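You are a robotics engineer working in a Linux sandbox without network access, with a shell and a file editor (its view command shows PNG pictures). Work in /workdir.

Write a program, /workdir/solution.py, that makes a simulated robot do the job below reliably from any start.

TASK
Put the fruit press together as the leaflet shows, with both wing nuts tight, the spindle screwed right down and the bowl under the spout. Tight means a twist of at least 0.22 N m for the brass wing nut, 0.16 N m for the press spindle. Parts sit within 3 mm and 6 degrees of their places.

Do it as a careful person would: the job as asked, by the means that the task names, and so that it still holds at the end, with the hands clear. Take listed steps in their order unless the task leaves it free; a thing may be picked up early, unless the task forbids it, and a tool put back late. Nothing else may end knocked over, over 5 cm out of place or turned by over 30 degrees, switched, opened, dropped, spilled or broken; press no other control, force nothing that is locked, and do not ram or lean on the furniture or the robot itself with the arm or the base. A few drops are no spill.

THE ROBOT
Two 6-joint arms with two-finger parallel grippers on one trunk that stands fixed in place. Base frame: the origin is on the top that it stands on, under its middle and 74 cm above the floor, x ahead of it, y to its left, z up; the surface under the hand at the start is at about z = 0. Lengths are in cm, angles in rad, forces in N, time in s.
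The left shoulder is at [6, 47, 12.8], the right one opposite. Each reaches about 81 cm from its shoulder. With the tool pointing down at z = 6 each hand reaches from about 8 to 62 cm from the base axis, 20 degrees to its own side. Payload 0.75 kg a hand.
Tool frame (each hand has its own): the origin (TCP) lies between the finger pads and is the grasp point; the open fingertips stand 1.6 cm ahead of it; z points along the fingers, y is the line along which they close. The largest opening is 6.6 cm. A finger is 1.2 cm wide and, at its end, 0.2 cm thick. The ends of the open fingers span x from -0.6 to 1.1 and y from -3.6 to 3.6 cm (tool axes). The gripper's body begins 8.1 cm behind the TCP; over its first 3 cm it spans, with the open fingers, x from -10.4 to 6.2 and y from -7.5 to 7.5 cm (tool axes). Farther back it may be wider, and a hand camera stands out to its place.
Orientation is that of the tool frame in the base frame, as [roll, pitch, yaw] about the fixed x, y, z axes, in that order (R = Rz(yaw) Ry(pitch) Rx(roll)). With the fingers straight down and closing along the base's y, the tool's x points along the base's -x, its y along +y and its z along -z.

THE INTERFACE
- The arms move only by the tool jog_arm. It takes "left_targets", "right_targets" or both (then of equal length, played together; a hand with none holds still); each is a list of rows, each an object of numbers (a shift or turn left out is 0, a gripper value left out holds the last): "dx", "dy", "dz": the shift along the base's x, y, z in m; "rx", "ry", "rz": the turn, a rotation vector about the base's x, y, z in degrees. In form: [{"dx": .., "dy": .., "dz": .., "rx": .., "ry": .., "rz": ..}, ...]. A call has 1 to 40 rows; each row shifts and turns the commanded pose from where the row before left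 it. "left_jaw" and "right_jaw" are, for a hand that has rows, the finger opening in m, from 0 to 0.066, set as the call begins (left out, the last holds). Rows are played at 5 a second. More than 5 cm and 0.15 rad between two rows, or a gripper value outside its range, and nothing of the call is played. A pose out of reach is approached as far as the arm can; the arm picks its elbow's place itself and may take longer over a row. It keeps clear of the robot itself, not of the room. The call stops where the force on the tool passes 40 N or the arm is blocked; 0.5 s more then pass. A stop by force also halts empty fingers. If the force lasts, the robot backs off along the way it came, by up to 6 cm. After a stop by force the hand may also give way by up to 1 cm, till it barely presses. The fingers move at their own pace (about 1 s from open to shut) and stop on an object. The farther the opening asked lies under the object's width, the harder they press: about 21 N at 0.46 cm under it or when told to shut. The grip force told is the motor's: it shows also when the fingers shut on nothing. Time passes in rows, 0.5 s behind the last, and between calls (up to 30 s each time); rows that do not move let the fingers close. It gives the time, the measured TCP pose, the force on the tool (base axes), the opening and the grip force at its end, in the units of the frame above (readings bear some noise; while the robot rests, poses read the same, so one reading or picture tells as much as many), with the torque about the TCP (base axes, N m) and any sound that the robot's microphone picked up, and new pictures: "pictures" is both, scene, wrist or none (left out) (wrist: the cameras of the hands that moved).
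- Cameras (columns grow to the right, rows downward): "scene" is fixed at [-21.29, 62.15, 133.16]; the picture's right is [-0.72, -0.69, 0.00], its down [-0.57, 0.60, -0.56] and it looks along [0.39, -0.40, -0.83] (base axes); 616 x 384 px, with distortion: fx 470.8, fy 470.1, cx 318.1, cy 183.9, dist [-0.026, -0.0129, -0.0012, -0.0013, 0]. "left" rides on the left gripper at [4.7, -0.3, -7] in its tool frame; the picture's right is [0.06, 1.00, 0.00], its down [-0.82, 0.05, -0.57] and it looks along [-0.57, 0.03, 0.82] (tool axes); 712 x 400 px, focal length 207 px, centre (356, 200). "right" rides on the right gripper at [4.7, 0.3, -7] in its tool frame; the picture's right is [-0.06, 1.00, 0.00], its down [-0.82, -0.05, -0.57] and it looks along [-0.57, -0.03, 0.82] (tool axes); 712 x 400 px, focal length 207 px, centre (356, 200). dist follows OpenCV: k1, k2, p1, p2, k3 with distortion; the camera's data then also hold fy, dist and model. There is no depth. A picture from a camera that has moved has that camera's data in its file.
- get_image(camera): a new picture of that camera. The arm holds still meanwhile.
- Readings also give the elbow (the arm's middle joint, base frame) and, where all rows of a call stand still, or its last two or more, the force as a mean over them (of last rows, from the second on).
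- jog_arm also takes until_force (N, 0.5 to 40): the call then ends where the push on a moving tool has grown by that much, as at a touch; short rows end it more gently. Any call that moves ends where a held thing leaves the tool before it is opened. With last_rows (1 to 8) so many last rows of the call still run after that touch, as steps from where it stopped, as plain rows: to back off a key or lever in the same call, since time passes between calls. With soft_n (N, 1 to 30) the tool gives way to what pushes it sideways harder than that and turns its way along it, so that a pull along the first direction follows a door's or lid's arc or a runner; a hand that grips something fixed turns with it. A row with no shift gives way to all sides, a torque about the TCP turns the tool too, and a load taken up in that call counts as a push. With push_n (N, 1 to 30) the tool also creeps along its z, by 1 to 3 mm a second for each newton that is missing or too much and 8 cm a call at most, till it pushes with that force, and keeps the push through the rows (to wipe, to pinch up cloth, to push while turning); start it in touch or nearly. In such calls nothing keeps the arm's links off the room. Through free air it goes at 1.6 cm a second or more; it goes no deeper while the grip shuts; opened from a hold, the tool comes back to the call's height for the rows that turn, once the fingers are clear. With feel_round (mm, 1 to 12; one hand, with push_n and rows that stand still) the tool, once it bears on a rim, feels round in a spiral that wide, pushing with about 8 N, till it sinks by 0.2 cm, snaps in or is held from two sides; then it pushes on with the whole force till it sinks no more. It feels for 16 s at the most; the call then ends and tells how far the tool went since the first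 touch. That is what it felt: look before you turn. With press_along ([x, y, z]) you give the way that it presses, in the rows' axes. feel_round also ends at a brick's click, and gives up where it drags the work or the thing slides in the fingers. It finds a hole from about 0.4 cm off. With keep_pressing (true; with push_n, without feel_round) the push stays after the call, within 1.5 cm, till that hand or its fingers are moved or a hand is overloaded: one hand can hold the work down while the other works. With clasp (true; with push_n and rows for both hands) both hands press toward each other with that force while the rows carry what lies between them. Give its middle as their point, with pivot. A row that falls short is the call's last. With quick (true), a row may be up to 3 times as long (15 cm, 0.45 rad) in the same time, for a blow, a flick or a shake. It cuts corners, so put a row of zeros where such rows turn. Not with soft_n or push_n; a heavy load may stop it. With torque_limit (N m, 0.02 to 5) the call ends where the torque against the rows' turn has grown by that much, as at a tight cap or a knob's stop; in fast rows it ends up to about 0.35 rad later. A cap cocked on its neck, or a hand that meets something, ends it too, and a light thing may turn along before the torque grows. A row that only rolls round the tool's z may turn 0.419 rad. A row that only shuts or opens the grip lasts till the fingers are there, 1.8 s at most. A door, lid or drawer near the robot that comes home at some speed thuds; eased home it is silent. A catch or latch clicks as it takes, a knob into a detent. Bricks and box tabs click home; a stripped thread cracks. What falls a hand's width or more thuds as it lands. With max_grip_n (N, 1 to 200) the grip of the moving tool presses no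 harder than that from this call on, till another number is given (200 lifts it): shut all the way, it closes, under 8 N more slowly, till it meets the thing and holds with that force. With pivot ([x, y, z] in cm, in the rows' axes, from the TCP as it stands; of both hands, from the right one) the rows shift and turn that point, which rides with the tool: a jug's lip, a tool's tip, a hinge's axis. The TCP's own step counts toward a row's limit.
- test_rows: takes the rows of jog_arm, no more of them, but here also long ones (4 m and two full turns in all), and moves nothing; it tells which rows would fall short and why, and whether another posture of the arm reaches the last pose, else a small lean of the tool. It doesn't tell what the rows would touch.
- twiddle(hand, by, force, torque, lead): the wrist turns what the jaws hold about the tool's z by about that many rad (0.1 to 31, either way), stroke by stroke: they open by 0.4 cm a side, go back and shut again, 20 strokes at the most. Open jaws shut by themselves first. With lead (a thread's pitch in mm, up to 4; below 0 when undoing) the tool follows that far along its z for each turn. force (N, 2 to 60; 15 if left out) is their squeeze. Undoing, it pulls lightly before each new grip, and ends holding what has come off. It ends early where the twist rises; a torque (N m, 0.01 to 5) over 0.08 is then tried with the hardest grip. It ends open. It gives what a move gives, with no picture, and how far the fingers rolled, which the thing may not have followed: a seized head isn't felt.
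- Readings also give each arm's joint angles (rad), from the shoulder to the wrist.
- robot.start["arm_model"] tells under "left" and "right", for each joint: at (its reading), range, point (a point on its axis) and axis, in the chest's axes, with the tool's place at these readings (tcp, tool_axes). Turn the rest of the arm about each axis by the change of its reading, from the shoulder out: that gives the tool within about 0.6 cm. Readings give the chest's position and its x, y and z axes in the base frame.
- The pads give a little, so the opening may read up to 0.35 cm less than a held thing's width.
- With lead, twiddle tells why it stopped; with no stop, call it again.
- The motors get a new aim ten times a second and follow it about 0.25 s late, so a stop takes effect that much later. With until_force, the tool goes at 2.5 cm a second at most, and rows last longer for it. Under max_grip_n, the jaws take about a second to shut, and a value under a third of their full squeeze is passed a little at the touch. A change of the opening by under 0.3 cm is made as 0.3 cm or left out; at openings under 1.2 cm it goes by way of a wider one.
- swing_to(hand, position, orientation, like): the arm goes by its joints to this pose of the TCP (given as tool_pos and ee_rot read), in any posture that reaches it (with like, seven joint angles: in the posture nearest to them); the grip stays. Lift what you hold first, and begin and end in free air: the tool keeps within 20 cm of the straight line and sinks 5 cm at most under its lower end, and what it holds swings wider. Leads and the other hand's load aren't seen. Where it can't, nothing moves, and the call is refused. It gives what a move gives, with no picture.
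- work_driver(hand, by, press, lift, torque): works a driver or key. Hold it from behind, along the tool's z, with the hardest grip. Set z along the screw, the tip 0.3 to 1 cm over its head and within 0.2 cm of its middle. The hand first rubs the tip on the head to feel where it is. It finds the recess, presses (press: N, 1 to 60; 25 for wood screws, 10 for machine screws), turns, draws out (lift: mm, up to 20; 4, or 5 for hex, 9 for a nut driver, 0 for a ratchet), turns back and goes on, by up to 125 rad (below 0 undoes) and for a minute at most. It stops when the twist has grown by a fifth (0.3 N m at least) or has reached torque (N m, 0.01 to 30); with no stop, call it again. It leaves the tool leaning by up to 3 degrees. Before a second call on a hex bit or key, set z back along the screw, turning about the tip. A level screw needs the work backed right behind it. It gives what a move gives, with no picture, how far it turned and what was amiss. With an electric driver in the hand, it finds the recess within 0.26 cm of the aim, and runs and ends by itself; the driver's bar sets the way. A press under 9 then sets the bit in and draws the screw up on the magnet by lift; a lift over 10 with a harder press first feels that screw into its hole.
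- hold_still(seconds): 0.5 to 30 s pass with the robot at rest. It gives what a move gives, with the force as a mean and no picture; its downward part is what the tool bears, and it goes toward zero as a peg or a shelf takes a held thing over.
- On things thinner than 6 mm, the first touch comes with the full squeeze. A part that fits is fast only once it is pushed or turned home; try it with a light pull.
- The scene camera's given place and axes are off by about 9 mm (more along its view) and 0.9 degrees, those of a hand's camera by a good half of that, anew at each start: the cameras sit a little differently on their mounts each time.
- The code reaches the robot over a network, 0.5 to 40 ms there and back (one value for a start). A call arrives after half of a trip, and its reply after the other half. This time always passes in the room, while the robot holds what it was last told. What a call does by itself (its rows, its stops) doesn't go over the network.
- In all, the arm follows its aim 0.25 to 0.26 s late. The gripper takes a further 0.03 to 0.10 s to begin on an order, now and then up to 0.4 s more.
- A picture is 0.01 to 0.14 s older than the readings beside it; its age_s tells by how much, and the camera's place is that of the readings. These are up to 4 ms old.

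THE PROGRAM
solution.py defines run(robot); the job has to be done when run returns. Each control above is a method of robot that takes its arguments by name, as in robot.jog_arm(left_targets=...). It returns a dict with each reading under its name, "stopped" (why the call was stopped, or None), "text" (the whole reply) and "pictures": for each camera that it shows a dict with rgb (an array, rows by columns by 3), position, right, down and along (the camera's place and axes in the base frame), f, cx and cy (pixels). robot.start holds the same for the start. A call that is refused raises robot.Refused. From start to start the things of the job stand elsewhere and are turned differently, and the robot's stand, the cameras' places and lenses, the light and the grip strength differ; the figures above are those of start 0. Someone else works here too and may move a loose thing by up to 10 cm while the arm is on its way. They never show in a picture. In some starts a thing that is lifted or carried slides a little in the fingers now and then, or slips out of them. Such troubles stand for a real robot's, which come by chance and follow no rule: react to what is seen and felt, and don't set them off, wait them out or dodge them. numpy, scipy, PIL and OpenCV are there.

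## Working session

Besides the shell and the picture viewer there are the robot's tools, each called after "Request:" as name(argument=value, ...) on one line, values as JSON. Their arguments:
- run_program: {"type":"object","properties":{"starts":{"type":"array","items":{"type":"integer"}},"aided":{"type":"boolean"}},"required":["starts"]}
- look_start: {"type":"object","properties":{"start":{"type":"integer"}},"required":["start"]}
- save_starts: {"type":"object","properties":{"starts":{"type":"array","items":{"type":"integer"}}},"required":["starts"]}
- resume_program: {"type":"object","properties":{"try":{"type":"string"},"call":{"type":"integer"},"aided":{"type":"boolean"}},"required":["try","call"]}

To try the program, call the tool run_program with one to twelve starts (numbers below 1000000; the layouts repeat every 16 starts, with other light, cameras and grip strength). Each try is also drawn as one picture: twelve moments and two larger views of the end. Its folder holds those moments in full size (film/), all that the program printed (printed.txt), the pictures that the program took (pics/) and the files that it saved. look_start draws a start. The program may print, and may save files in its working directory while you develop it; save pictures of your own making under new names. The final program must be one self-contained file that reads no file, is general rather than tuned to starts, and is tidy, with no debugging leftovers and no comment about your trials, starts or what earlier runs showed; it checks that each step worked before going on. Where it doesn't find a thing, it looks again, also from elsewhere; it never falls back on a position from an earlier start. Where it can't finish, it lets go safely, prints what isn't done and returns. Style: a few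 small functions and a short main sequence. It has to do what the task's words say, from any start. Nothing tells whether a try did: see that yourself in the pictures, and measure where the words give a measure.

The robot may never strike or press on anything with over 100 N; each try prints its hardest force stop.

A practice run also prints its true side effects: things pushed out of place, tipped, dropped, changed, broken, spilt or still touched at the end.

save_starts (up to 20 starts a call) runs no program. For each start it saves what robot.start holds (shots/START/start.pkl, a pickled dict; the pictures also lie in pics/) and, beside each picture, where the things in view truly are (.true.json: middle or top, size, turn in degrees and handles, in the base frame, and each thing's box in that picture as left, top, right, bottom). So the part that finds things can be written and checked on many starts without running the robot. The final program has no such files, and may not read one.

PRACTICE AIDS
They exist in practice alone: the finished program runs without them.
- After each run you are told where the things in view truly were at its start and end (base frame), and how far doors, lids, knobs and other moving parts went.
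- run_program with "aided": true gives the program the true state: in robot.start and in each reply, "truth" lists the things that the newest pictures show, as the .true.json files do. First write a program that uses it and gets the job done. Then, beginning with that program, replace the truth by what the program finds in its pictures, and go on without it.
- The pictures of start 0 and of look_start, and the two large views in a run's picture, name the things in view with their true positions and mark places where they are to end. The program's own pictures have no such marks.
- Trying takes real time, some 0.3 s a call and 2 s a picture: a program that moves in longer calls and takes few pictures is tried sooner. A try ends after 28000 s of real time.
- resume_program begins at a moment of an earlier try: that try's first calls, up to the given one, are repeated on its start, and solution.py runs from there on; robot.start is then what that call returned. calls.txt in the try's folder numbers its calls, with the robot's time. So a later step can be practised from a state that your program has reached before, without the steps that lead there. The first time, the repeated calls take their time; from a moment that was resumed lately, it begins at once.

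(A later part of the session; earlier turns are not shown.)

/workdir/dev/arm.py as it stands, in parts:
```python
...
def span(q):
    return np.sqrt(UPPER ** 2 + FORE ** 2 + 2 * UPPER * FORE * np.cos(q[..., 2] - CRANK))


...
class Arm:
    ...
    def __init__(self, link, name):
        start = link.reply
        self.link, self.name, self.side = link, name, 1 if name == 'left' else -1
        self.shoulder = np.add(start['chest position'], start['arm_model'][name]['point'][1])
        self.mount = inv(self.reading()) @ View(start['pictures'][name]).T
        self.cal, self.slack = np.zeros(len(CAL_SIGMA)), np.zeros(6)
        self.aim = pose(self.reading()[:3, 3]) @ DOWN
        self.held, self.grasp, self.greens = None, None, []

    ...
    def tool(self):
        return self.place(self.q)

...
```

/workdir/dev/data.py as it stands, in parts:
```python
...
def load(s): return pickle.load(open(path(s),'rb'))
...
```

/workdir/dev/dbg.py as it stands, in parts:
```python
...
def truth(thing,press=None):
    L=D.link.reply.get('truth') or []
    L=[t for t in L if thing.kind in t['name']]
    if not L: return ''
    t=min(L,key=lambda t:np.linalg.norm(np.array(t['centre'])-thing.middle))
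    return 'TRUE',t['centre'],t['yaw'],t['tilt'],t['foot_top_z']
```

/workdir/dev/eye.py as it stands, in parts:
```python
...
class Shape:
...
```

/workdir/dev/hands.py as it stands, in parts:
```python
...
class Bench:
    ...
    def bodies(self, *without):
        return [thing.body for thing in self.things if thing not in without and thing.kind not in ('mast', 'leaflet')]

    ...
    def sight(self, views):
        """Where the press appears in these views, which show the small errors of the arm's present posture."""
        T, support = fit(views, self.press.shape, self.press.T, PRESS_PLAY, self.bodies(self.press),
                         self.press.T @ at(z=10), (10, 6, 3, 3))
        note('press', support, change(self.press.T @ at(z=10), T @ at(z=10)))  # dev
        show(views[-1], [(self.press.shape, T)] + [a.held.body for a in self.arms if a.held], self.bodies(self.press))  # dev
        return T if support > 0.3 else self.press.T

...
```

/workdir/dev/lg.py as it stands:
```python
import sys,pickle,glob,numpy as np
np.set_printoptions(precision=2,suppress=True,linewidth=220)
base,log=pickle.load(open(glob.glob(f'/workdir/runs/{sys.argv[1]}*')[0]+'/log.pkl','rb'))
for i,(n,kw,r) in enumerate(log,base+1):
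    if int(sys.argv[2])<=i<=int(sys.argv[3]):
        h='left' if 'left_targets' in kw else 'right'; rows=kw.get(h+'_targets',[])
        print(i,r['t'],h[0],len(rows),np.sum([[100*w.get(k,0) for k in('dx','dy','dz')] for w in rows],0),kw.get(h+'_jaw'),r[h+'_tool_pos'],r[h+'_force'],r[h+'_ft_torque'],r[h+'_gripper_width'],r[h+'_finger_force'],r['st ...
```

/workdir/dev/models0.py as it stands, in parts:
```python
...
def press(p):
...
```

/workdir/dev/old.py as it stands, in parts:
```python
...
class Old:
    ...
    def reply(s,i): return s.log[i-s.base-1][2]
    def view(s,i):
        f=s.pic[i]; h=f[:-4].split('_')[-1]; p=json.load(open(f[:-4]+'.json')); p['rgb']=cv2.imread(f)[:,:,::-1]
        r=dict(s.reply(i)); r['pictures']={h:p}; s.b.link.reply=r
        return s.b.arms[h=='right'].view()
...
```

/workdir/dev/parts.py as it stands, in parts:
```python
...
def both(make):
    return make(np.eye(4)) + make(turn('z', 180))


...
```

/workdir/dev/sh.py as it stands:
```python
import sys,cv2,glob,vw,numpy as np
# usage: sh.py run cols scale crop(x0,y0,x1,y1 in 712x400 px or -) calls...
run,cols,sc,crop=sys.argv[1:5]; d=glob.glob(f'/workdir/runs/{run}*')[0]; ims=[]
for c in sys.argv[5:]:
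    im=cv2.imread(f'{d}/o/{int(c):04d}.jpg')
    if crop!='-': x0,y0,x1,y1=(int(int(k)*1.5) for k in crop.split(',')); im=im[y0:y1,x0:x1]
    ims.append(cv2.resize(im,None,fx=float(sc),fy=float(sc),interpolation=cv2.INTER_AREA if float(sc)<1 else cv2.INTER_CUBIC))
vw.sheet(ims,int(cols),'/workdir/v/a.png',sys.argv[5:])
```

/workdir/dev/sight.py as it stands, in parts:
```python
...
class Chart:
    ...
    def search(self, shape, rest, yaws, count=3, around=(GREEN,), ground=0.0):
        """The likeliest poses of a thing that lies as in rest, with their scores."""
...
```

```bash
cd /workdir; grep -n "PLAN" runs/024_start4/notes.txt | tail -2; awk '/PLAN stave/{f=1} f' runs/024_start4/notes.txt | cut -c1-170 | head -50
```

```text
50:[91] PLAN block 4.57 right 4.6 [ 0.    0.41 -0.91] [ 0.   0.  11.8] True
68:[120] PLAN stave 7.17 left 4.4 [-0.53  0.   -0.85] [ 2.61 -6.29  6.4 ] True
[120] PLAN stave 7.17 left 4.4 [-0.53  0.   -0.85] [ 2.61 -6.29  6.4 ] True
[120] travel right [0.4, 3.1] 32
[121] travel left [3.1] 14
[123] spot stave 0.68 [-0.7 -2.4  2.1 -1.9 -0.5 -0. ]
[125] spot stave 0.69 [ 1.7 -3.4  2.3 -4.5 -1.8  1.5]
[130] at grasp 0.08 [-0.1 -0.4 -2.2 -0.2  0.3  0.5] [0.1 0.7 1.5]
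[132] width 4.31
[134] held 0.65 [ 2.  -1.  -1.6  0.4  1.3  1. ] ('TRUE', [52.6, 32.0, 7.6], -83.0, 0, [3.6, 11.6])
[134] travel left [1.5, 2.7, 2.7, 0.1] 36
[136] held 0.49 [-0.7  0.7  0.4  1.8  0.7  0.1] ('TRUE', [52.9, 27.9, 4.6], -83.0, 0, [0.6, 8.6])
[136] press 0.58 [-0.6  0.7  4.4 -0.1 -0.1  0. ]
[141] hover 0.7 0.13 [-0.3  1.2  1.4  0.1 -0.2  0.3]
[142] held 0.59 [ 0.4  0.2 -0.4 -0.  -0.2 -0.1] ('TRUE', [43.6, -6.2, 13.6], -66.0, 3, [9.6, 17.6])
[142] press 0.57 [-0.4  0.6  4.5 -0.1 -0.2  0. ]
[146] hover 0.24 0.06 [-0.1 -0.4 -1.6 -0.  -0.   0.4]
[147] held 0.55 [-2.6 -0.1  2.1 -1.8  3.5 -2. ] ('TRUE', [43.6, -6.4, 13.3], -66.0, 3, [9.2, 17.3])
[147] press 0.59 [-0.7  0.5  4.4 -0.1 -0.1  0.1]
[152] hover 1.1 0.09 [ 0.4 -0.1  2.8 -0.4 -0.1 -0.1]
[153] held 0.58 [-0.4 -0.1  1.2 -0.8  3.5 -0.5] ('TRUE', [43.6, -6.2, 12.5], -69.0, 1, [8.5, 16.5])
[153] press 0.52 [-0.8  1.   4.4 -0.1 -0.1  0.1]
[158] hover 0.34 0.31 [-1.4  2.4 -3.9  0.1  0.4 -0.1]
[159] lower 0.8 [ 0.5  1.5 12.  -0.1 -0.2 -0. ] [0.2, 0.0, 2.2]
[161] held 0.62 [ 0.  -0.1  0.  -0.4  0.7 -0. ] ('TRUE', [43.6, -6.1, 12.3], -70.0, 4, [8.3, 16.4])
[161] press 0.5 [-0.9  1.4  4.5 -0.1 -0.2  0.1]
[165] hover 0.24 0.18 [-1.6 -0.1 -2.5  0.2 -0.1  0. ]
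[166] lower 0.8 [-0.1 -0.2 12.3  0.2 -0.6 -0.3] [1.0, -1.4, 5.0]
[168] held 0.61 [ 0.1  0.  -0.3  0.2  0.8 -0.3] ('TRUE', [43.5, -6.1, 12.1], -70.0, 3, [8.1, 16.2])
[168] press 0.5 [-0.8  1.2  4.1 -0.1 -0.1  0.1]
[172] hover 0.17 0.22 [ 1.5  1.6 -0.5  0.3 -0.1 -0.2]
[173] lower 0.8 [ 2.2 -1.  12.7 -0.5 -0.3  0.2] [1.7, -1.2, 6.9]
[175] held 0.61 [ 0.  -0.  -0.2  0.   1.1 -0.2] ('TRUE', [43.6, -6.1, 12.3], -70.0, 3, [8.3, 16.4])
[175] press 0.46 [-0.5  0.2  3.7  0.  -0.2  0.1]
[180] hover 0.43 0.32 [-3.1 -0.1 -2.3  0.1  0.2 -0.2]
[181] lower 0.8 [-0.2 -2.1 14.  -0.6 -0.5 -0.1] [0.2, -0.7, 6.2]
[183] held 0.59 [-0.1 -0.   0.   0.  -0.  -0. ] ('TRUE', [43.6, -6.5, 12.2], -70.0, 3, [8.2, 16.3])
[183] press 0.38 [ 0.1 -1.5  2.7  0.  -0.3 -0.1]
[187] hover 0.22 0.14 [-0.6  0.4  4.  -0.2 -0.  -0.3]
[188] lower 0.8 [ 2.4 -3.1 15.  -0.9 -0.6  0.1] [0.0, -0.1, 6.3]
[190] held 0.58 [ 0.  -0.  -0.1 -0.3  0.3 -0.2] ('TRUE', [43.6, -6.6, 12.1], -70.0, 3, [8.0, 16.1])
[190] press 0.38 [-0.  -1.3  2.8  0.  -0.3 -0.1]
[194] hover 0.17 0.15 [ 0.1  1.4 -1.   0.5 -0.   0.1]
[195] lower 0.8 [ 2.9 -3.1 14.9 -0.9 -0.7  0.2] [0.8, -1.5, 6.2]
[197] held 0.57 [-0.1  0.   0.1  0.1  0.5 -0. ] ('TRUE', [43.9, -6.5, 12.1], -70.0, 3, [8.0, 16.1])
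[197] press 0.37 [-0.3 -0.9  3.2  0.1 -0.3 -0. ]
[202] hover 0.41 0.04 [ 0.2  0.3  0.9 -0.1 -0.2 -0.1]
[203] lower 0.8 [ 2.3 -2.5 16.3 -0.8 -1.   0.2] [1.5, -2.2, 0.6]
[205] held 0.59 [-0.1 -0.   0.  -0.2 -0.1 -0.1] ('TRUE', [43.8, -6.6, 12.8], -70.0, 4, [8.8, 16.9])
[205] press 0.39 [ 0.1 -2.2  2.1 -0.  -0.4 -0. ]
[210] hover 0.88 0.2 [ 1.1 -1.7  0.8 -0.5  0.1  0.1]
[211] held 0.59 [-0.   0.   0.1  0.1  0.3 -0. ] ('TRUE', [43.8, -6.9, 12.1], -70.0, 4, [8.0, 16.1])
```

```bash
cd /workdir/dev; python sh.py 024_start4 2 0.6 - 142 147 153 159 2>&1 | tail -1; python sh.py 024_start4 2 0.62 - 142 147 153 161; python lg.py 024_start4 142 160
```

```text
142 275.5 l 1 [0 0 0] None [43.48, -5.95, 17.83] [0.2, 0.8, -1.9] [-0.06, 0.04, 0.01] 4.31 32.4 None
143 276.7 l 3 [ 0.12 -0.28 -0.45] None [43.36, -6.09, 17.94] [-2.7, 2.8, -0.8] [0.03, 0.04, 0.03] 4.31 32.1 None
144 277.9 l 3 [ 0.21  0.01 -0.3 ] None [43.52, -6.11, 18.32] [-4.1, 5.4, -2.1] [0.04, 0.02, -0.02] 4.31 32.5 None
145 279.0 l 3 [ 0.03 -0.04 -0.56] None [43.6, -6.17, 18.04] [-1.8, 3.7, 0.1] [0.02, 0.09, -0.04] 4.31 33.3 None
146 280.1 l 3 [-0.09  0.01 -0.34] None [43.54, -6.16, 17.49] [-4.8, 6.3, -2.8] [-0.05, -0.06, 0.0] 4.31 33.1 None
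147 280.8 l 1 [0 0 0] None [43.54, -6.17, 17.5] [-3.7, 5.5, -2.2] [-0.02, -0.06, -0.03] 4.31 32.7 None
148 282.9 l 7 [ 0.3   1.02 -0.59] None [43.47, -5.71, 16.03] [5.2, -6.2, 0.9] [0.01, 0.0, 0.09] 4.31 32.4 None
149 284.0 l 3 [0.05 0.05 0.43] None [43.42, -5.63, 16.11] [3.5, -5.8, -0.7] [0.02, 0.06, 0.01] 4.31 33.3 None
150 285.1 l 3 [ 0.15 -0.09  0.58] None [43.53, -5.52, 16.45] [0.4, -0.9, -1.5] [0.02, 0.05, 0.02] 4.31 33.0 None
151 286.2 l 3 [ 0.09 -0.15  0.16] None [43.74, -5.74, 16.87] [1.0, -2.1, -0.7] [0.03, 0.02, 0.0] 4.31 32.5 None
152 287.4 l 3 [-0.21  0.13 -0.18] None [43.57, -5.63, 16.75] [1.3, -3.3, -0.6] [0.01, -0.13, -0.02] 4.31 33.2 None
153 288.1 l 1 [0 0 0] None [43.58, -5.63, 16.77] [1.5, -2.1, -0.1] [0.0, -0.11, -0.02] 4.31 32.7 None
154 289.9 l 6 [ 0.05  0.55 -0.56] None [43.57, -5.26, 16.1] [4.8, -5.6, 0.5] [0.05, 0.02, 0.03] 4.31 32.7 None
155 291.1 l 3 [ 0.03 -0.12  0.43] None [43.62, -5.29, 16.48] [4.2, -4.0, -0.8] [0.0, 0.03, -0.01] 4.31 32.2 None
156 292.2 l 3 [-0.02 -0.06  0.05] None [43.57, -5.3, 16.53] [1.2, -1.8, -1.3] [-0.03, -0.04, 0.04] 4.31 32.6 None
157 293.3 l 3 [-0.1   0.14 -0.57] None [43.42, -5.25, 16.15] [3.7, -5.2, 0.3] [0.03, 0.05, 0.02] 4.31 32.8 None
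158 294.4 l 3 [ 0.16 -0.08  0.47] None [43.5, -5.17, 16.16] [-0.4, 0.8, -2.4] [-0.05, -0.05, -0.01] 4.31 32.3 None
159 296.2 l 6 [-0.46 -0.37 -1.84] None [43.62, -5.23, 15.99] [0.2, 0.0, 2.2] [0.13, 0.14, -0.03] 4.31 32.9 None
160 297.9 l 6 [-0.   -0.06  2.49] None [43.56, -5.23, 16.59] [0.4, 0.0, -2.2] [-0.05, -0.02, 0.0] 4.31 32.9 None
```

View /workdir/v/a.png

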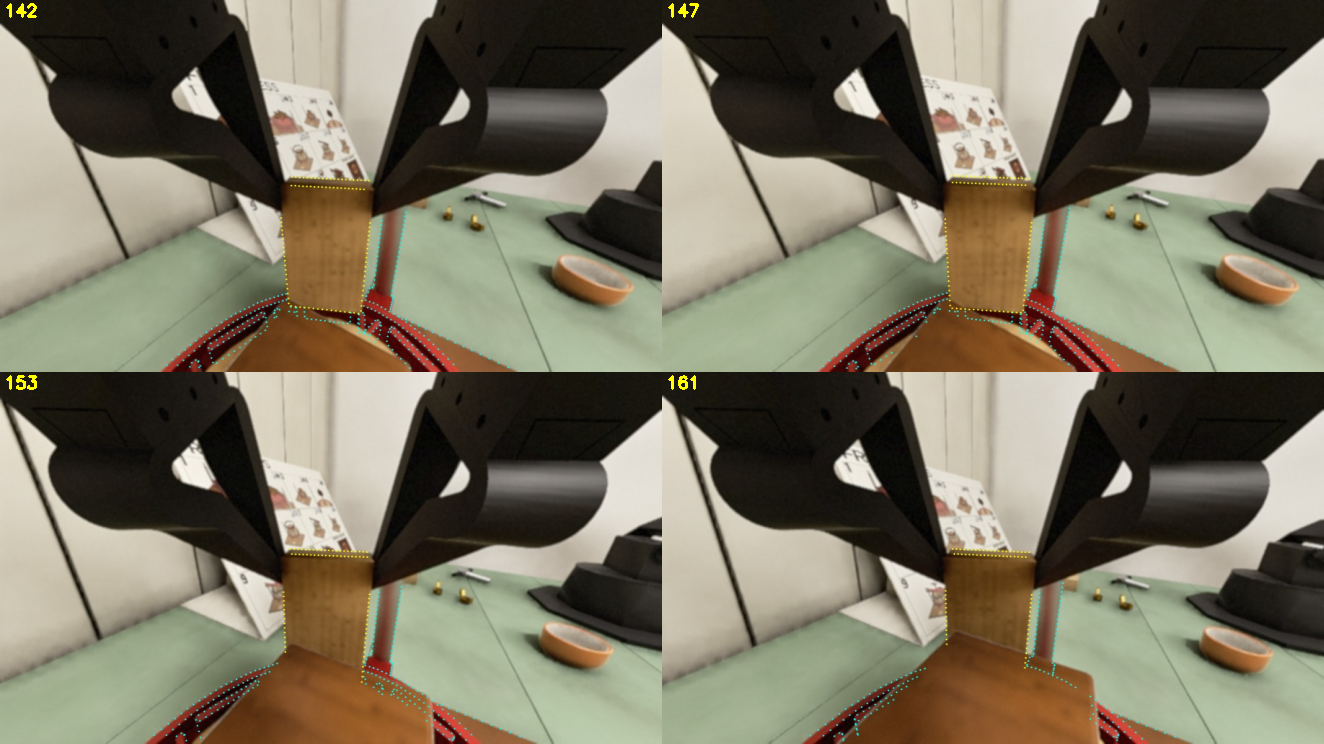

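```bash
cd /workdir/dev; python lg.py 024_start4 165 196 | awk '$4>=5'; grep -n "lower\|PLAN stave" ../runs/024_start0/notes.txt | cut -c1-120 | tail -22; tail -n 14 ../runs/024_start0/notes.txt | cut -c1-150 | head -3; python sh.py 024_start4 2 1.0 200,130,560,400 168 190
```

```text
166 304.9 l 6 [ 0.59  0.33 -2.08] None [43.53, -5.37, 16.05] [1.0, -1.4, 5.0] [0.19, 0.09, 0.07] 4.31 32.2 None
167 306.8 l 6 [ 0.09 -0.11  2.67] None [43.47, -5.31, 16.31] [-0.2, -0.3, -1.8] [-0.06, -0.04, -0.05] 4.31 32.3 None
173 314.0 l 7 [-0.36 -0.42 -2.  ] None [43.8, -5.27, 16.03] [1.7, -1.2, 6.9] [0.18, 0.02, 0.0] 4.28 32.8 None
174 315.8 l 6 [ 0.08 -0.11  2.67] None [43.7, -5.25, 16.6] [1.2, -1.2, -2.2] [0.0, -0.04, -0.03] 4.28 32.8 None
181 323.8 l 6 [ 0.66  0.26 -0.74] None [43.66, -5.65, 16.07] [0.2, -0.7, 6.2] [0.16, -0.02, 0.02] 4.28 32.6 None
182 325.5 l 6 [ 0.09 -0.12  2.65] None [43.66, -5.55, 16.5] [-1.9, 1.9, -2.3] [-0.02, -0.04, -0.01] 4.28 32.2 None
188 333.0 l 8 [-0.41 -0.29 -2.83] None [43.82, -5.82, 16.08] [0.0, -0.1, 6.3] [0.19, 0.0, 0.03] 4.28 32.2 None
189 334.7 l 6 [ 0.1  -0.13  2.68] None [43.71, -5.7, 16.32] [-1.2, 2.8, -1.9] [0.0, -0.03, 0.0] 4.28 32.5 None
195 341.8 l 6 [ 0.16 -0.06 -1.98] None [44.04, -5.71, 16.07] [0.8, -1.5, 6.2] [0.19, 0.05, 0.05] 4.28 32.8 None
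196 343.5 l 6 [ 0.09 -0.13  2.68] None [43.96, -5.58, 16.33] [-0.2, 1.5, -2.2] [0.01, -0.09, -0.03] 4.28 32.7 None
32:[73] lower -0.15 [ 1.3  0.3  3.   0.3 -0.6  0.1] [0.6, 0.5, 1.2]
50:[102] lower -0.15 [ 0.5  2.2  0.5  0.2 -0.2  0.2] [2.3, 4.2, 3.1]
65:[123] lower -0.15 [-0.2  0.  -1.6 -0.1  0.4  0.1] [-0.1, 0.7, 2.4]
69:[126] PLAN stave 9.79 left 1.2 [ 0.  0. -1.] [15.  0.  0.] False
82:[151] lower -0.1 [0.8 0.7 0.1 0.3 0.1 0.3] [0.8, 0.2, 7.3]
84:[154] PLAN stave 5.68 right 4.4 [ 0.28  0.   -0.96] [2.61 6.29 6.4 ] True
102:[185] lower 0.8 [-0.5 -0.3  9.7 -0.1 -0.   0. ] [1.0, 2.2, 1.5]
103:[186] lower -0.15 [-0.3 -0.1 -1.2  0.   0.  -0.1] [1.5, 2.7, 1.8]
107:[189] PLAN stave 5.91 right 1.2 [-0.   -0.64 -0.77] [6.29 2.61 6.4 ] True
127:[227] lower 0.8 [ 0.4 -0.4  8.  -0.1 -0.2  0.2] [2.2, 1.7, 1.5]
128:[228] lower -0.15 [ 0.2  1.6 -0.1  1.   0.5 -0.4] [-0.3, -0.2, 5.7]
132:[231] PLAN stave 6.99 right 1.2 [-0.   -0.74 -0.67] [-2.61  6.29  6.4 ] True
149:[264] lower 0.8 [ 1.6  1.7 13.5  0.2 -0.9  0.2] [-1.2, 0.2, 7.6]
153:[271] lower 0.8 [-0.2  0.  13.3  0.5  0.  -0.2] [-0.4, 0.3, 2.9]
157:[278] lower 0.8 [ 1.3  0.2 13.7  0.4 -0.6 -0.2] [0.0, 0.1, 6.0]
161:[286] lower 0.8 [-0.1  0.9 13.7  0.6 -0.1 -0.3] [-0.3, -0.2, 2.9]
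165:[290] lower 0.8 [-1.3  0.2 11.8  0.4 -0.2 -0. ] [-2.2, -2.0, 4.0]
172:[300] lower 0.8 [ 0.1  1.3 13.6  0.2 -0.4 -0.2] [-0.9, -1.4, 6.2]
176:[308] lower 0.8 [ 0.9 -0.7 13.9  0.2 -0.3  0.1] [-0.3, -1.2, 4.5]
180:[312] lower 0.8 [ 2.1 -0.1 16.3  0.4 -0.6 -0.3] [-0.1, 0.3, 5.4]
184:[319] lower 0.8 [-0.7  0.4 12.5  0.3 -0.3 -0.2] [-0.1, -1.7, 3.6]
188:[327] lower 0.8 [ 0.7  0.9 13.8  0.3 -0.4 -0. ] [-0.1, -0.6, 5.2]
    ~~~~~~~~~~~~~~~~~~~~~~~~~~~~~~~~~~~~~~~^^^^^^^^^^^^^^^^^^^^^^^^^^^^^^^^
  File "/workdir/dev/job.py", line 38, in seat
    raise Mishap(f'the {kind} does not go in')
```

View /workdir/runs/024_start4/film.png

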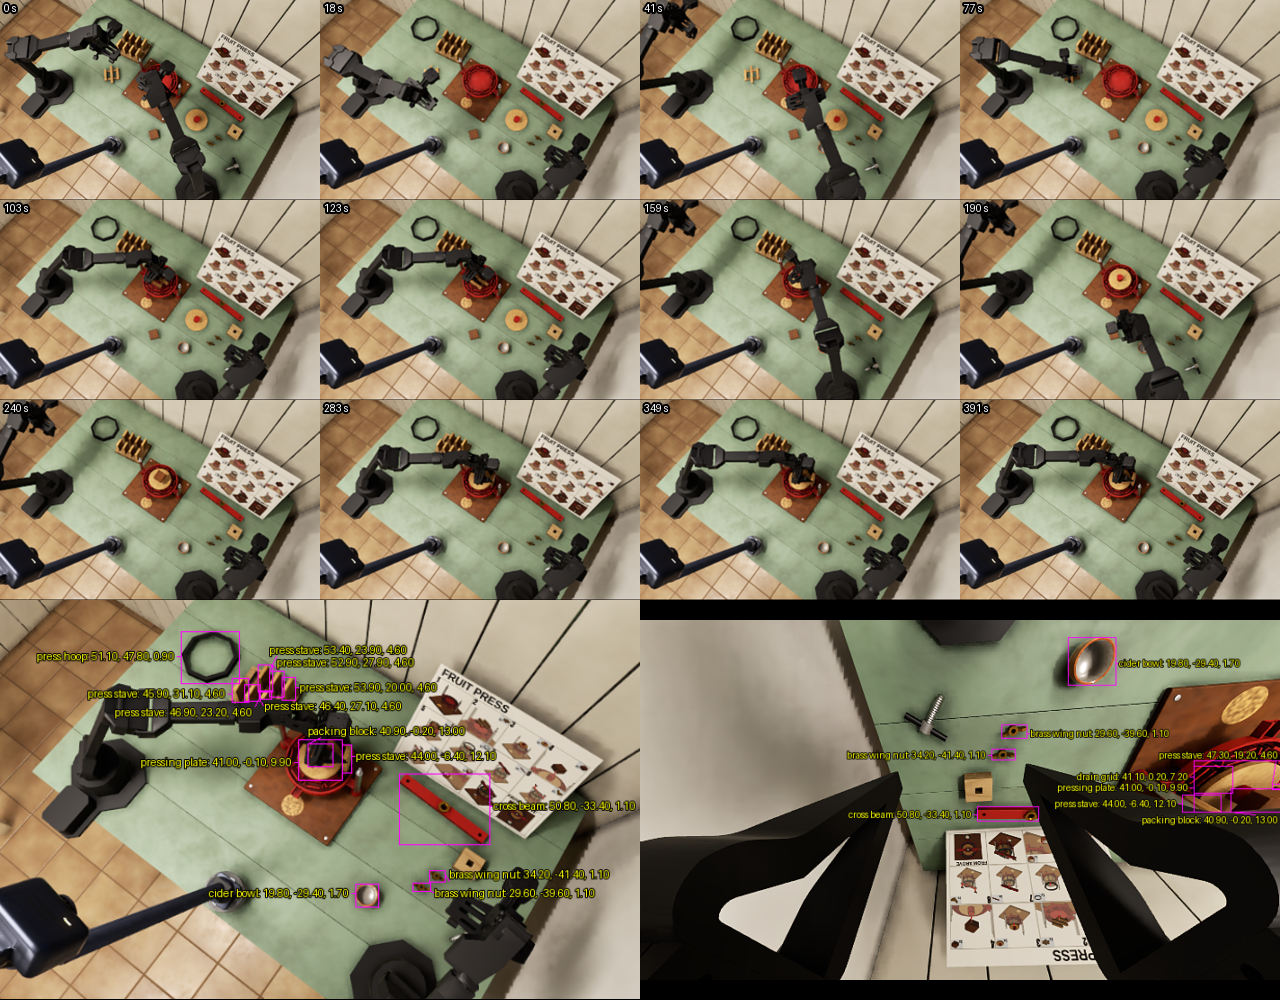

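```bash
cd /workdir/dev; cat > a1.py <<'E'
from old import *
np.set_printoptions(precision=2,suppress=True,linewidth=200)
o=Old('024_start4','block0'); a=o.b.arms[0]
print(np.degrees(a.cal[:6]),a.cal[6:])
print([ (k,v) for k,v in pickle.load(open('/workdir/shots/4/start.pkl','rb'))['arm_model']['left'].items() if k in('range','at')])
for i in (142,147,153,159,166,173,188,195):
    r=o.reply(i); o.b.link.reply=r
    print(i,r['left_joint angles'],np.degrees(a.q),span(a.q).round(1),a.tool[:3,3],a.tool[:3,2])
    print('   ',[(t['centre'],t['yaw'],t['tilt'],t['foot_top_z']) for t in r.get('truth',[]) if 'stave' in t['name'] and t['centre'][2]>8][:1])
print([t for t in o.reply(195)['truth'] if t['centre'][2]>6][:4])
E
python a1.py
```

```text
[-0.59 -0.38  0.24  3.24  0.75 -1.73] [-0.37 -0.18 -0.84  0.    0.   -0.   -0.04 -0.07  0.02 -0.   -0.  ]
[('at', [0.86097, 0.05533, 0.0, 1.26205, 0.00052, 1.84586, 0.85748]), ('range', [[-3.05433, 3.05433], [-1.81514, 1.22173], [0.0, 0.0], [0.03491, 3.10669], [-3.05433, 3.05433], [-1.8326, 2.19911], [-3.05433, 3.05433]])]
142 [0.913, 0.689, 0.0, 0.817, 0.162, 1.04, -0.26] [-52.23  39.45  46.82  -9.41  59.58  14.98] 57.7 [43.46 -5.58 17.94] [ 0.26 -0.5  -0.83]
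    [([43.6, -6.2, 13.6], -66.0, 3, [9.6, 17.6])]
147 [0.913, 0.703, 0.0, 0.799, 0.164, 1.047, -0.26] [-52.31  40.24  45.98  -9.35  59.8   14.77] 57.8 [43.52 -5.8  17.61] [ 0.26 -0.5  -0.83]
    [([43.6, -6.4, 13.3], -66.0, 3, [9.2, 17.3])]
153 [0.888, 0.635, 0.0, 0.974, 0.262, 0.892, -0.386] [-50.96  36.32  55.98 -14.84  50.89  21.94] 56.0 [43.44 -5.32 16.79] [ 0.24 -0.56 -0.79]
    [([43.6, -6.2, 12.5], -69.0, 1, [8.5, 16.5])]
159 [0.878, 0.592, 0.0, 1.103, 0.325, 0.761, -0.457] [-50.32  33.86  63.2  -18.66  43.54  26.29] 54.5 [43.37 -4.99 15.96] [ 0.25 -0.61 -0.75]
    [([43.6, -6.1, 11.7], -70.0, 4, [7.7, 15.7])]
166 [0.88, 0.588, 0.0, 1.11, 0.339, 0.747, -0.478] [-50.38  33.67  63.72 -19.41  42.69  27.4 ] 54.3 [43.26 -5.14 16.01] [ 0.25 -0.62 -0.75]
    [([43.5, -6.2, 11.8], -70.0, 3, [7.7, 15.8])]
173 [0.873, 0.579, 0.0, 1.138, 0.36, 0.709, -0.494] [-50.07  33.19  65.21 -20.63  40.54  28.25] 54.0 [43.5  -5.06 15.99] [ 0.26 -0.63 -0.73]
    [([43.7, -6.2, 11.8], -70.0, 3, [7.7, 15.8])]
188 [0.878, 0.586, 0.0, 1.134, 0.375, 0.682, -0.517] [-50.37  33.53  65.17 -21.37  38.91  29.35] 54.0 [43.49 -5.64 16.03] [ 0.27 -0.65 -0.71]
    [([43.7, -6.8, 11.8], -70.0, 4, [7.8, 15.8])]
195 [0.873, 0.585, 0.0, 1.141, 0.387, 0.674, -0.532] [-50.05  33.5   65.44 -22.19  38.49  30.43] 53.9 [43.7  -5.53 16.02] [ 0.27 -0.65 -0.71]
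    [([44.0, -6.7, 11.8], -70.0, 4, [7.8, 15.8])]
[{'name': 'press stave', 'centre': [44.0, -6.7, 11.8], 'size': [1.2, 4.4, 8.0], 'yaw': -70.0, 'tilt': 4, 'foot_top_z': [7.8, 15.8]}, {'name': 'drain grid', 'centre': [41.1, 0.2, 7.2], 'size': [10.6, 8.8, 1.6], 'yaw': 90.0, 'tilt': 0, 'foot_top_z': [6.4, 8.0]}, {'name': 'pressing plate', 'centre': [41.0, -0.1, 9.9], 'size': [11.6, 11.6, 3.8], 'yaw': 164.0, 'tilt': 0, 'foot_top_z': [8.0, 11.8]}, {'name': 'packing block', 'centre': [40.9, -0.2, 13.0], 'size': [4.6, 4.6, 2.4], 'yaw': 1.0, 'tilt': 0, 'foot_top_z': [11.8, 14.2]}]
```

View /workdir/v/a.png

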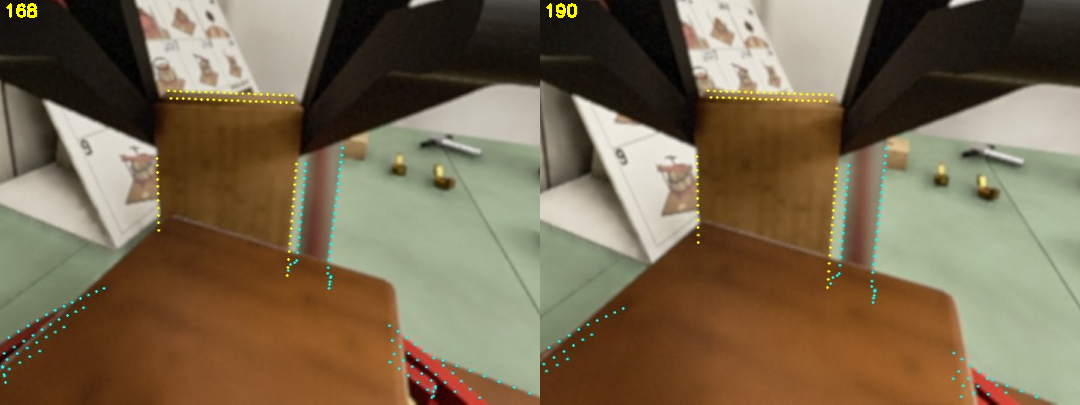

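```bash
cd /workdir/dev; awk '/\[231\] PLAN stave/{f=1} f' ../runs/024_start0/notes.txt | cut -c1-150 | head -24;  python sh.py 024_start0 2 0.62 - 236 246 248 258 2>&1 | tail -1; ls ../runs/024_start0/o | tail -24 | tr '\n' ' '
```

```text
[231] PLAN stave 6.99 right 1.2 [-0.   -0.74 -0.67] [-2.61  6.29  6.4 ] True
[231] travel right [1.2, 2.7, 3.1] 29
[233] spot stave 0.72 [ 3.7  2.5  1.   1.2 -1.6  0.5]
[235] spot stave 0.68 [-1.9 -0.3  2.3  1.  -1.2  0.7]
[241] at grasp 0.02 [ 0.1 -0.2  0.4  0.  -0.2  0.3] [-1.7 -6.5  0.9]
[243] width 1.1
[245] held 0.7 [-0.3  0.3 -1.6 -0.9  1.8 -1. ] ('TRUE', [35.0, 14.1, 6.6], -62.0, 1, [2.6, 10.7])
[245] travel right [0.7, 2.7, 0.1] 30
[247] held 0.61 [ 2.4 -0.2  2.3 -0.6 -0.5  0.3] ('TRUE', [33.2, 17.7, 4.6], -62.0, 0, [0.6, 8.6])
[247] press 0.61 [ 0.3  0.9  1.7  0.1  0.  -0.1]
[252] hover 0.46 0.12 [-0.2  1.1 -0.9 -0.2 -0.1 -0.1]
[253] held 0.72 [ 0.4 -0.2  2.1 -0.1  3.3  0.3] ('TRUE', [38.4, -3.6, 13.1], -68.0, 0, [9.0, 17.1])
[253] press 0.61 [ 0.6  0.9  1.7  0.   0.1 -0.1]
[258] hover 1.09 0.09 [-0.6  0.4 -1.7  0.1 -0.1 -0.1]
[259] held 0.72 [ 0.1 -0.  -0.1 -0.  -0.1  0.1] ('TRUE', [38.4, -3.7, 11.8], -68.0, 4, [7.7, 16.0])
[259] press 0.59 [0.7 1.  1.9 0.1 0.2 0.1]
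[263] hover 0.22 0.07 [ 0.3  0.5 -0.9  0.2 -0.9 -0.6]
[264] lower 0.8 [ 1.6  1.7 13.5  0.2 -0.9  0.2] [-1.2, 0.2, 7.6]
[266] held 0.72 [-0.1 -0.1  0.  -0.  -0.1  0.1] ('TRUE', [38.5, -3.7, 11.9], -68.0, 3, [7.7, 16.0])
[266] press 0.59 [0.7 0.8 2.  0.1 0.1 0.1]
[270] hover 0.2 0.15 [-0.8  1.2  1.5  0.5  0.5 -0.1]
[271] lower 0.8 [-0.2  0.  13.3  0.5  0.  -0.2] [-0.4, 0.3, 2.9]
[273] held 0.69 [ 0.  -0.  -0.1  0.   0.   0.1] ('TRUE', [38.5, -3.8, 12.0], -68.0, 4, [7.9, 16.1])
[273] press 0.62 [ 0.5  1.   1.7  0.   0.  -0.1]

0191.jpg 0193.jpg 0203.jpg 0206.jpg 0212.jpg 0217.jpg 0222.jpg 0231.jpg 0233.jpg 0235.jpg 0245.jpg 0247.jpg 0253.jpg 0259.jpg 0266.jpg 0273.jpg 0280.jpg 0288.jpg 0292.jpg 0295.jpg 0302.jpg 0310.jpg 0314.jpg 0321.jpg 
```

```bash
cd /workdir/dev; python sh.py 024_start0 4 0.9 230,100,480,400 245 247 253 259
```

```text
(no output)
```

View /workdir/v/a.png

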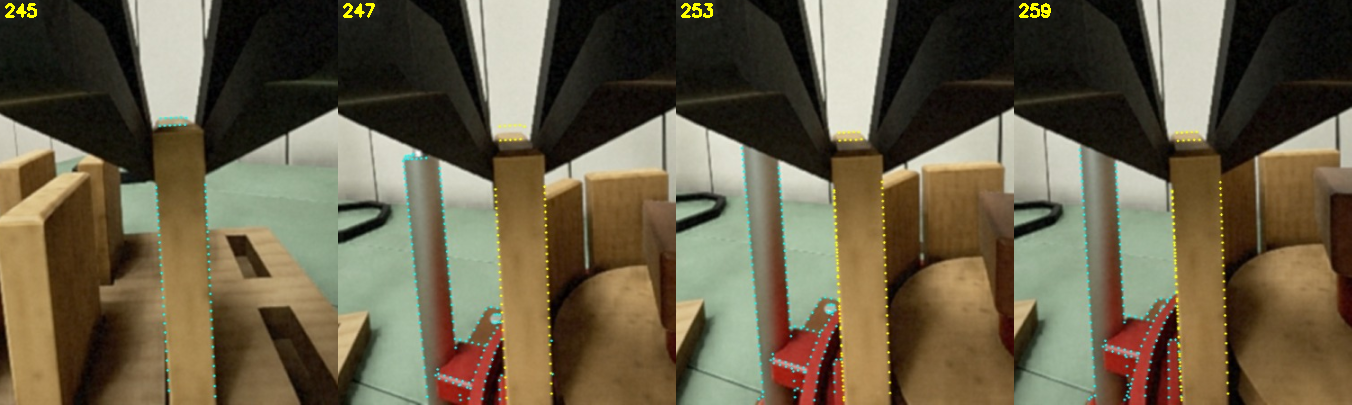

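```bash
cd /workdir/dev; for s in 1 2 3; do echo == $s; grep -v '^ \|^Trace' ../runs/024_start$s/notes.txt | cut -c1-170 | grep '^\[' | tail -n 8; done; echo; grep -h "measure" ../runs/024_start[0-5]/notes.txt | cut -c1-150 | grep -v stave; grep -c "lower 0.8" ../runs/024_start[12]/notes.txt;  grep -h "PLAN stave" ../runs/024_start[12]/notes.txt
```

```text
== 1
[394] PLAN stave 5.26 left 1.2 [-0.   -0.41 -0.91] [-2.61 -6.29  6.4 ] True
[394] travel left [1.3, 2.8] 23
[396] spot stave 0.64 [-0.   0.3 -0.7  0.7  1.6 -0.8]
[398] spot stave 0.67 [-2.3  0.4  0.4  0.5  2.3  1. ]
[403] at grasp 0.06 [ 0.3  0.5 -0.1  0.1  0.2  0. ] [-2.8  1.6  0. ]
[405] width 1.08
[407] held 0.71 [ 0.2  0.3  0.2  0.3 -3.1  0. ] ('TRUE', [42.5, 32.3, 7.5], -105.0, 0, [3.5, 11.5])
[407] t: 677.9
== 2
[524] press 0.68 [ 0.2  0.3  1.1 -0.  -0.1 -0.1]
[524] measure stave 0.72 [-6.34 -2.56  6.27] 22.18 0.2 ('TRUE', [29.7, 2.4, 10.4], -158.0, 0, [6.4, 14.4])
[524] KEPT stave7
[524] PLAN hoop 4.01 left 1.15 [-0.   -0.14 -0.99] [ 0.  0. 13.] True
[524] travel left [1.0, 2.7] 29
[526] spot hoop 0.65 [ 0.6 -0.3 -1.2 -0.1  0.1 -0.1]
[528] spot hoop 0.07 [ 0.8  0.4 -0.7 -0.  -0.1 -0.9]
[528] t: 852.1
== 3
[18] PLAN grid 5.37 left 1.4 [ 0.28  0.   -0.96] [0.  0.  6.4] True
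[18] travel left [3.1] 20
[20] spot grid 0.65 [-0.9  1.9 -2.6 -0.1 -0.2  0.2]
[22] spot grid 0.65 [-0.6  0.3 -2.2 -0.3 -0.3 -0.1]
[27] at grasp 0.11 [-0.4  0.9 -1.7  0.  -0.1  0.2] [1.8 0.1 0.8]
[29] width 1.3
[30] !! '' stopped in row 7 (left hand): the held thing left the tool; the commanded pose is now the measured one []
[30] t: 84.0

[76] measure grid 0.58 [ 0.19 -0.02  6.13] 90.77 0.47 ('TRUE', [41.2, -10.1, 7.2], -89.0, 0, [6.4, 8.0])
[105] measure plate 0.7 [0.1  0.22 8.01] 0.33 0.92 ('TRUE', [41.1, -9.8, 9.9], -5.0, 0, [8.0, 11.8])
[126] measure block 0.72 [-0.03 -0.   11.53] 89.76 0.18 ('TRUE', [40.8, -10.0, 13.0], 0.0, 0, [11.8, 14.2])
[46] measure grid 0.6 [0.13 0.01 6.14] 90.08 0.87 ('TRUE', [36.1, 0.1, 7.2], -90.0, 0, [6.4, 8.0])
[69] measure plate 0.69 [0.06 0.28 8.01] 16.79 1.14 ('TRUE', [36.1, 0.3, 9.9], -75.0, 0, [8.0, 11.8])
[96] measure block 0.69 [ 0.08  0.09 11.56] 179.18 0.84 ('TRUE', [36.1, -0.1, 13.0], -90.0, 0, [11.8, 14.2])
[48] measure grid 0.67 [0.07 0.17 6.13] -90.0 0.11 ('TRUE', [36.1, 5.3, 7.2], -90.0, 0, [6.4, 8.0])
[75] measure plate 0.7 [0.08 0.   7.98] 30.03 1.04 ('TRUE', [36.1, 5.0, 9.9], -121.0, 0, [8.0, 11.8])
[100] measure block 0.72 [-0.07 -0.11 11.6 ] -89.96 0.74 ('TRUE', [35.9, 4.7, 13.0], 0.0, 0, [11.8, 14.2])
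[30] !! '' stopped in row 7 (left hand): the held thing left the tool; the commanded pose is now the measured one []
arm.Mishap: stopped in row 7 (left hand): the held thing left the tool; the commanded pose is now the measured one
[54] measure grid 0.62 [0.14 0.03 6.18] -90.06 0.79 ('TRUE', [41.1, 0.2, 7.2], 90.0, 0, [6.4, 8.0])
[91] measure plate 0.58 [ 0.06 -0.05  8.01] -0.48 1.2 ('TRUE', [41.0, -0.1, 9.9], 164.0, 0, [8.0, 11.8])
[120] measure block 0.67 [-0.07  0.01 11.58] 0.2 0.59 ('TRUE', [40.9, -0.2, 13.0], 1.0, 0, [11.8, 14.2])
[45] measure grid 0.67 [-0.06 -0.05  6.13] -89.73 0.48 ('TRUE', [40.9, 0.1, 7.2], -90.0, 0, [6.4, 8.0])
[74] measure plate 0.69 [0.01 0.14 8.02] -0.45 0.28 ('TRUE', [41.0, 0.1, 9.9], -134.0, 0, [8.0, 11.8])
[105] measure block 0.73 [ 0.24  0.15 11.62] 0.31 0.64 ('TRUE', [41.2, -0.1, 13.0], -90.0, 0, [11.8, 14.2])
../runs/024_start1/notes.txt:13
../runs/024_start2/notes.txt:20
[96] PLAN stave 6.62 left 4.4 [-0.53  0.   -0.85] [ 2.61 -6.29  6.4 ] True
[153] PLAN stave 7.12 left 1.2 [-0.   -0.64 -0.77] [ 6.29 -2.61  6.4 ] True
[228] PLAN stave 4.36 left 1.2 [ 0.  0. -1.] [2.61 6.29 6.4 ] True
[270] PLAN stave 4.35 left 1.2 [-0.   -0.28 -0.96] [6.29 2.61 6.4 ] True
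[312] PLAN stave 4.01 left 1.2 [-0.   -0.14 -0.99] [-6.29  2.61  6.4 ] True
[354] PLAN stave 4.23 left 1.2 [-0.   -0.14 -0.99] [-6.29 -2.61  6.4 ] True
[394] PLAN stave 5.26 left 1.2 [-0.   -0.41 -0.91] [-2.61 -6.29  6.4 ] True
[100] PLAN stave 5.76 left 4.4 [-0.28  0.   -0.96] [ 2.61 -6.29  6.4 ] True
[197] PLAN stave 4.78 left 1.2 [-0.   -0.41 -0.91] [ 6.29 -2.61  6.4 ] True
[241] PLAN stave 4.22 left 1.2 [-0.   -0.28 -0.96] [-2.61 -6.29  6.4 ] True
[284] PLAN stave 4.06 left 1.2 [ 0.  0. -1.] [2.61 6.29 6.4 ] True
[320] PLAN stave 4.06 left 1.2 [-0.   -0.14 -0.99] [6.29 2.61 6.4 ] True
[392] PLAN stave 4.06 left 1.2 [-0.   -0.14 -0.99] [-2.61  6.29  6.4 ] True
[428] PLAN stave 4.06 left 1.2 [ 0.  0. -1.] [-6.29  2.61  6.4 ] True
[473] PLAN stave 4.7 left 1.2 [ 0.  0. -1.] [-6.29 -2.61  6.4 ] True
```

```bash
cd /workdir/dev; cat > a2.py <<'E'
from old import *
import re
np.set_printoptions(precision=2,suppress=True,linewidth=200)
PR={0:(41,-10),1:(36,0),2:(36,5),4:(41,0),5:(41,0)}
def bx(sx,sy,z0,z1,st,T=None,e=0): return box(sx-2*e,sy-2*e,z0,z1-e,st,T)
mk=dict(block=lambda e:bx(4.6,4.6,0,2.4,BROWN,e=e),
 grid=lambda e:bx(10.6, 1.4, 0.8, 1.6, WOOD,e=e) + both(lambda T: bx(7.14, 1.4, 0.8, 1.6, WOOD, T @ at(0, 3.49),e)+ bx(1.18, 8.8, 0, 0.8, WOOD, T @ at(2.45),e)),
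 plate=lambda e:rod(5.8-e, 5.8-e, 0, 1.17-e, WOOD, n=40) + rod(1.57, 1.57, 1.17-e, 3.8, RED))
for kind in ('block','grid','plate'):
  res={}
  for s,(px,py) in PR.items():
    o=Old(f'024_start{s}',kind+'0'); b=o.b
    i=int(re.search(r'\[(\d+)\] measure '+kind,open(o.dir+'/notes.txt').read()).group(1))
    v=o.view(i); th=b.all(kind)[0]
    tr=[t for t in o.reply(i)['truth'] if kind in t['name']][0]
    seen=b.sight([v])
    for e in (0,.04,.08,.12):
        sh=Shape(mk[kind](e))
        T,sup=fit([v],sh,seen@inv(b.press.T)@th.T,(.4,.4,.4,.005,.005,.1),b.bodies(th),reaches=(8,5,3,3))
        L=inv(seen)@T
        res.setdefault(e,[]).append(np.r_[10*(L[:3,3]-[tr['centre'][0]-px,tr['centre'][1]-py,tr['foot_top_z'][0]]),sup])
  for e,r in res.items(): print(kind,e,np.mean(r,0),np.sqrt(np.mean(np.square(r),0))[:3], np.array(r)[:,:2].round(1).tolist())
E
python a2.py
```

```text
block 0 [ 0.48  1.66 -2.22  0.7 ] [0.81 1.88 2.24] [[1.7, -0.0], [-0.3, 1.9], [0.3, 1.9], [0.3, 2.1], [0.4, 2.5]]
block 0.04 [ 0.24  0.59 -0.58  0.71] [0.43 0.67 0.62] [[0.7, 0.0], [-0.4, 0.7], [0.2, 0.5], [0.3, 0.6], [0.4, 1.1]]
block 0.08 [-0.01 -0.49  1.08  0.71] [0.35 0.6  1.09] [[-0.3, 0.1], [-0.5, -0.5], [0.1, -0.9], [0.3, -0.8], [0.4, -0.4]]
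block 0.12 [-0.26 -1.57  2.72  0.71] [0.69 1.82 2.73] [[-1.3, 0.2], [-0.7, -1.7], [-0.0, -2.2], [0.4, -2.2], [0.3, -1.8]]
grid 0 [ 0.15 -0.86 -2.67  0.62] [0.31 1.21 2.68] [[-0.1, 0.8], [0.3, -0.9], [-0.3, -1.3], [0.4, -1.6], [0.4, -1.4]]
grid 0.04 [ 0.05 -0.58 -1.78  0.55] [0.25 0.81 1.85] [[-0.1, 0.5], [0.2, -0.6], [-0.3, -1.0], [0.0, -0.8], [0.4, -1.0]]
grid 0.08 [0.25 0.31 0.51 0.42] [0.37 0.41 0.88] [[0.5, -0.1], [0.3, 0.7], [-0.2, 0.4], [0.1, 0.1], [0.5, 0.4]]
grid 0.12 [-0.19  1.02  2.14  0.37] [0.53 1.18 2.32] [[-0.4, 0.0], [-0.1, 1.1], [-0.2, 0.9], [-0.9, 1.8], [0.6, 1.3]]
plate 0 [0.02 0.18 0.04 0.67] [0.34 0.3  0.11] [[-0.0, 0.2], [-0.4, -0.2], [-0.2, 0.0], [0.6, 0.5], [0.1, 0.4]]
plate 0.04 [-0.28 -0.03  1.13  0.65] [0.58 0.25 1.14] [[-0.4, 0.2], [-0.6, -0.5], [-0.9, 0.1], [0.5, 0.0], [0.0, -0.0]]
plate 0.08 [-0.59 -0.28  2.35  0.63] [0.86 0.51 2.37] [[-0.8, 0.2], [-0.8, -0.8], [-1.5, 0.3], [0.3, -0.5], [-0.1, -0.5]]
plate 0.12 [-0.85 -0.5   3.63  0.61] [1.16 0.82 3.64] [[-1.1, 0.2], [-1.1, -1.2], [-2.1, 0.4], [0.2, -0.9], [-0.2, -1.0]]
```

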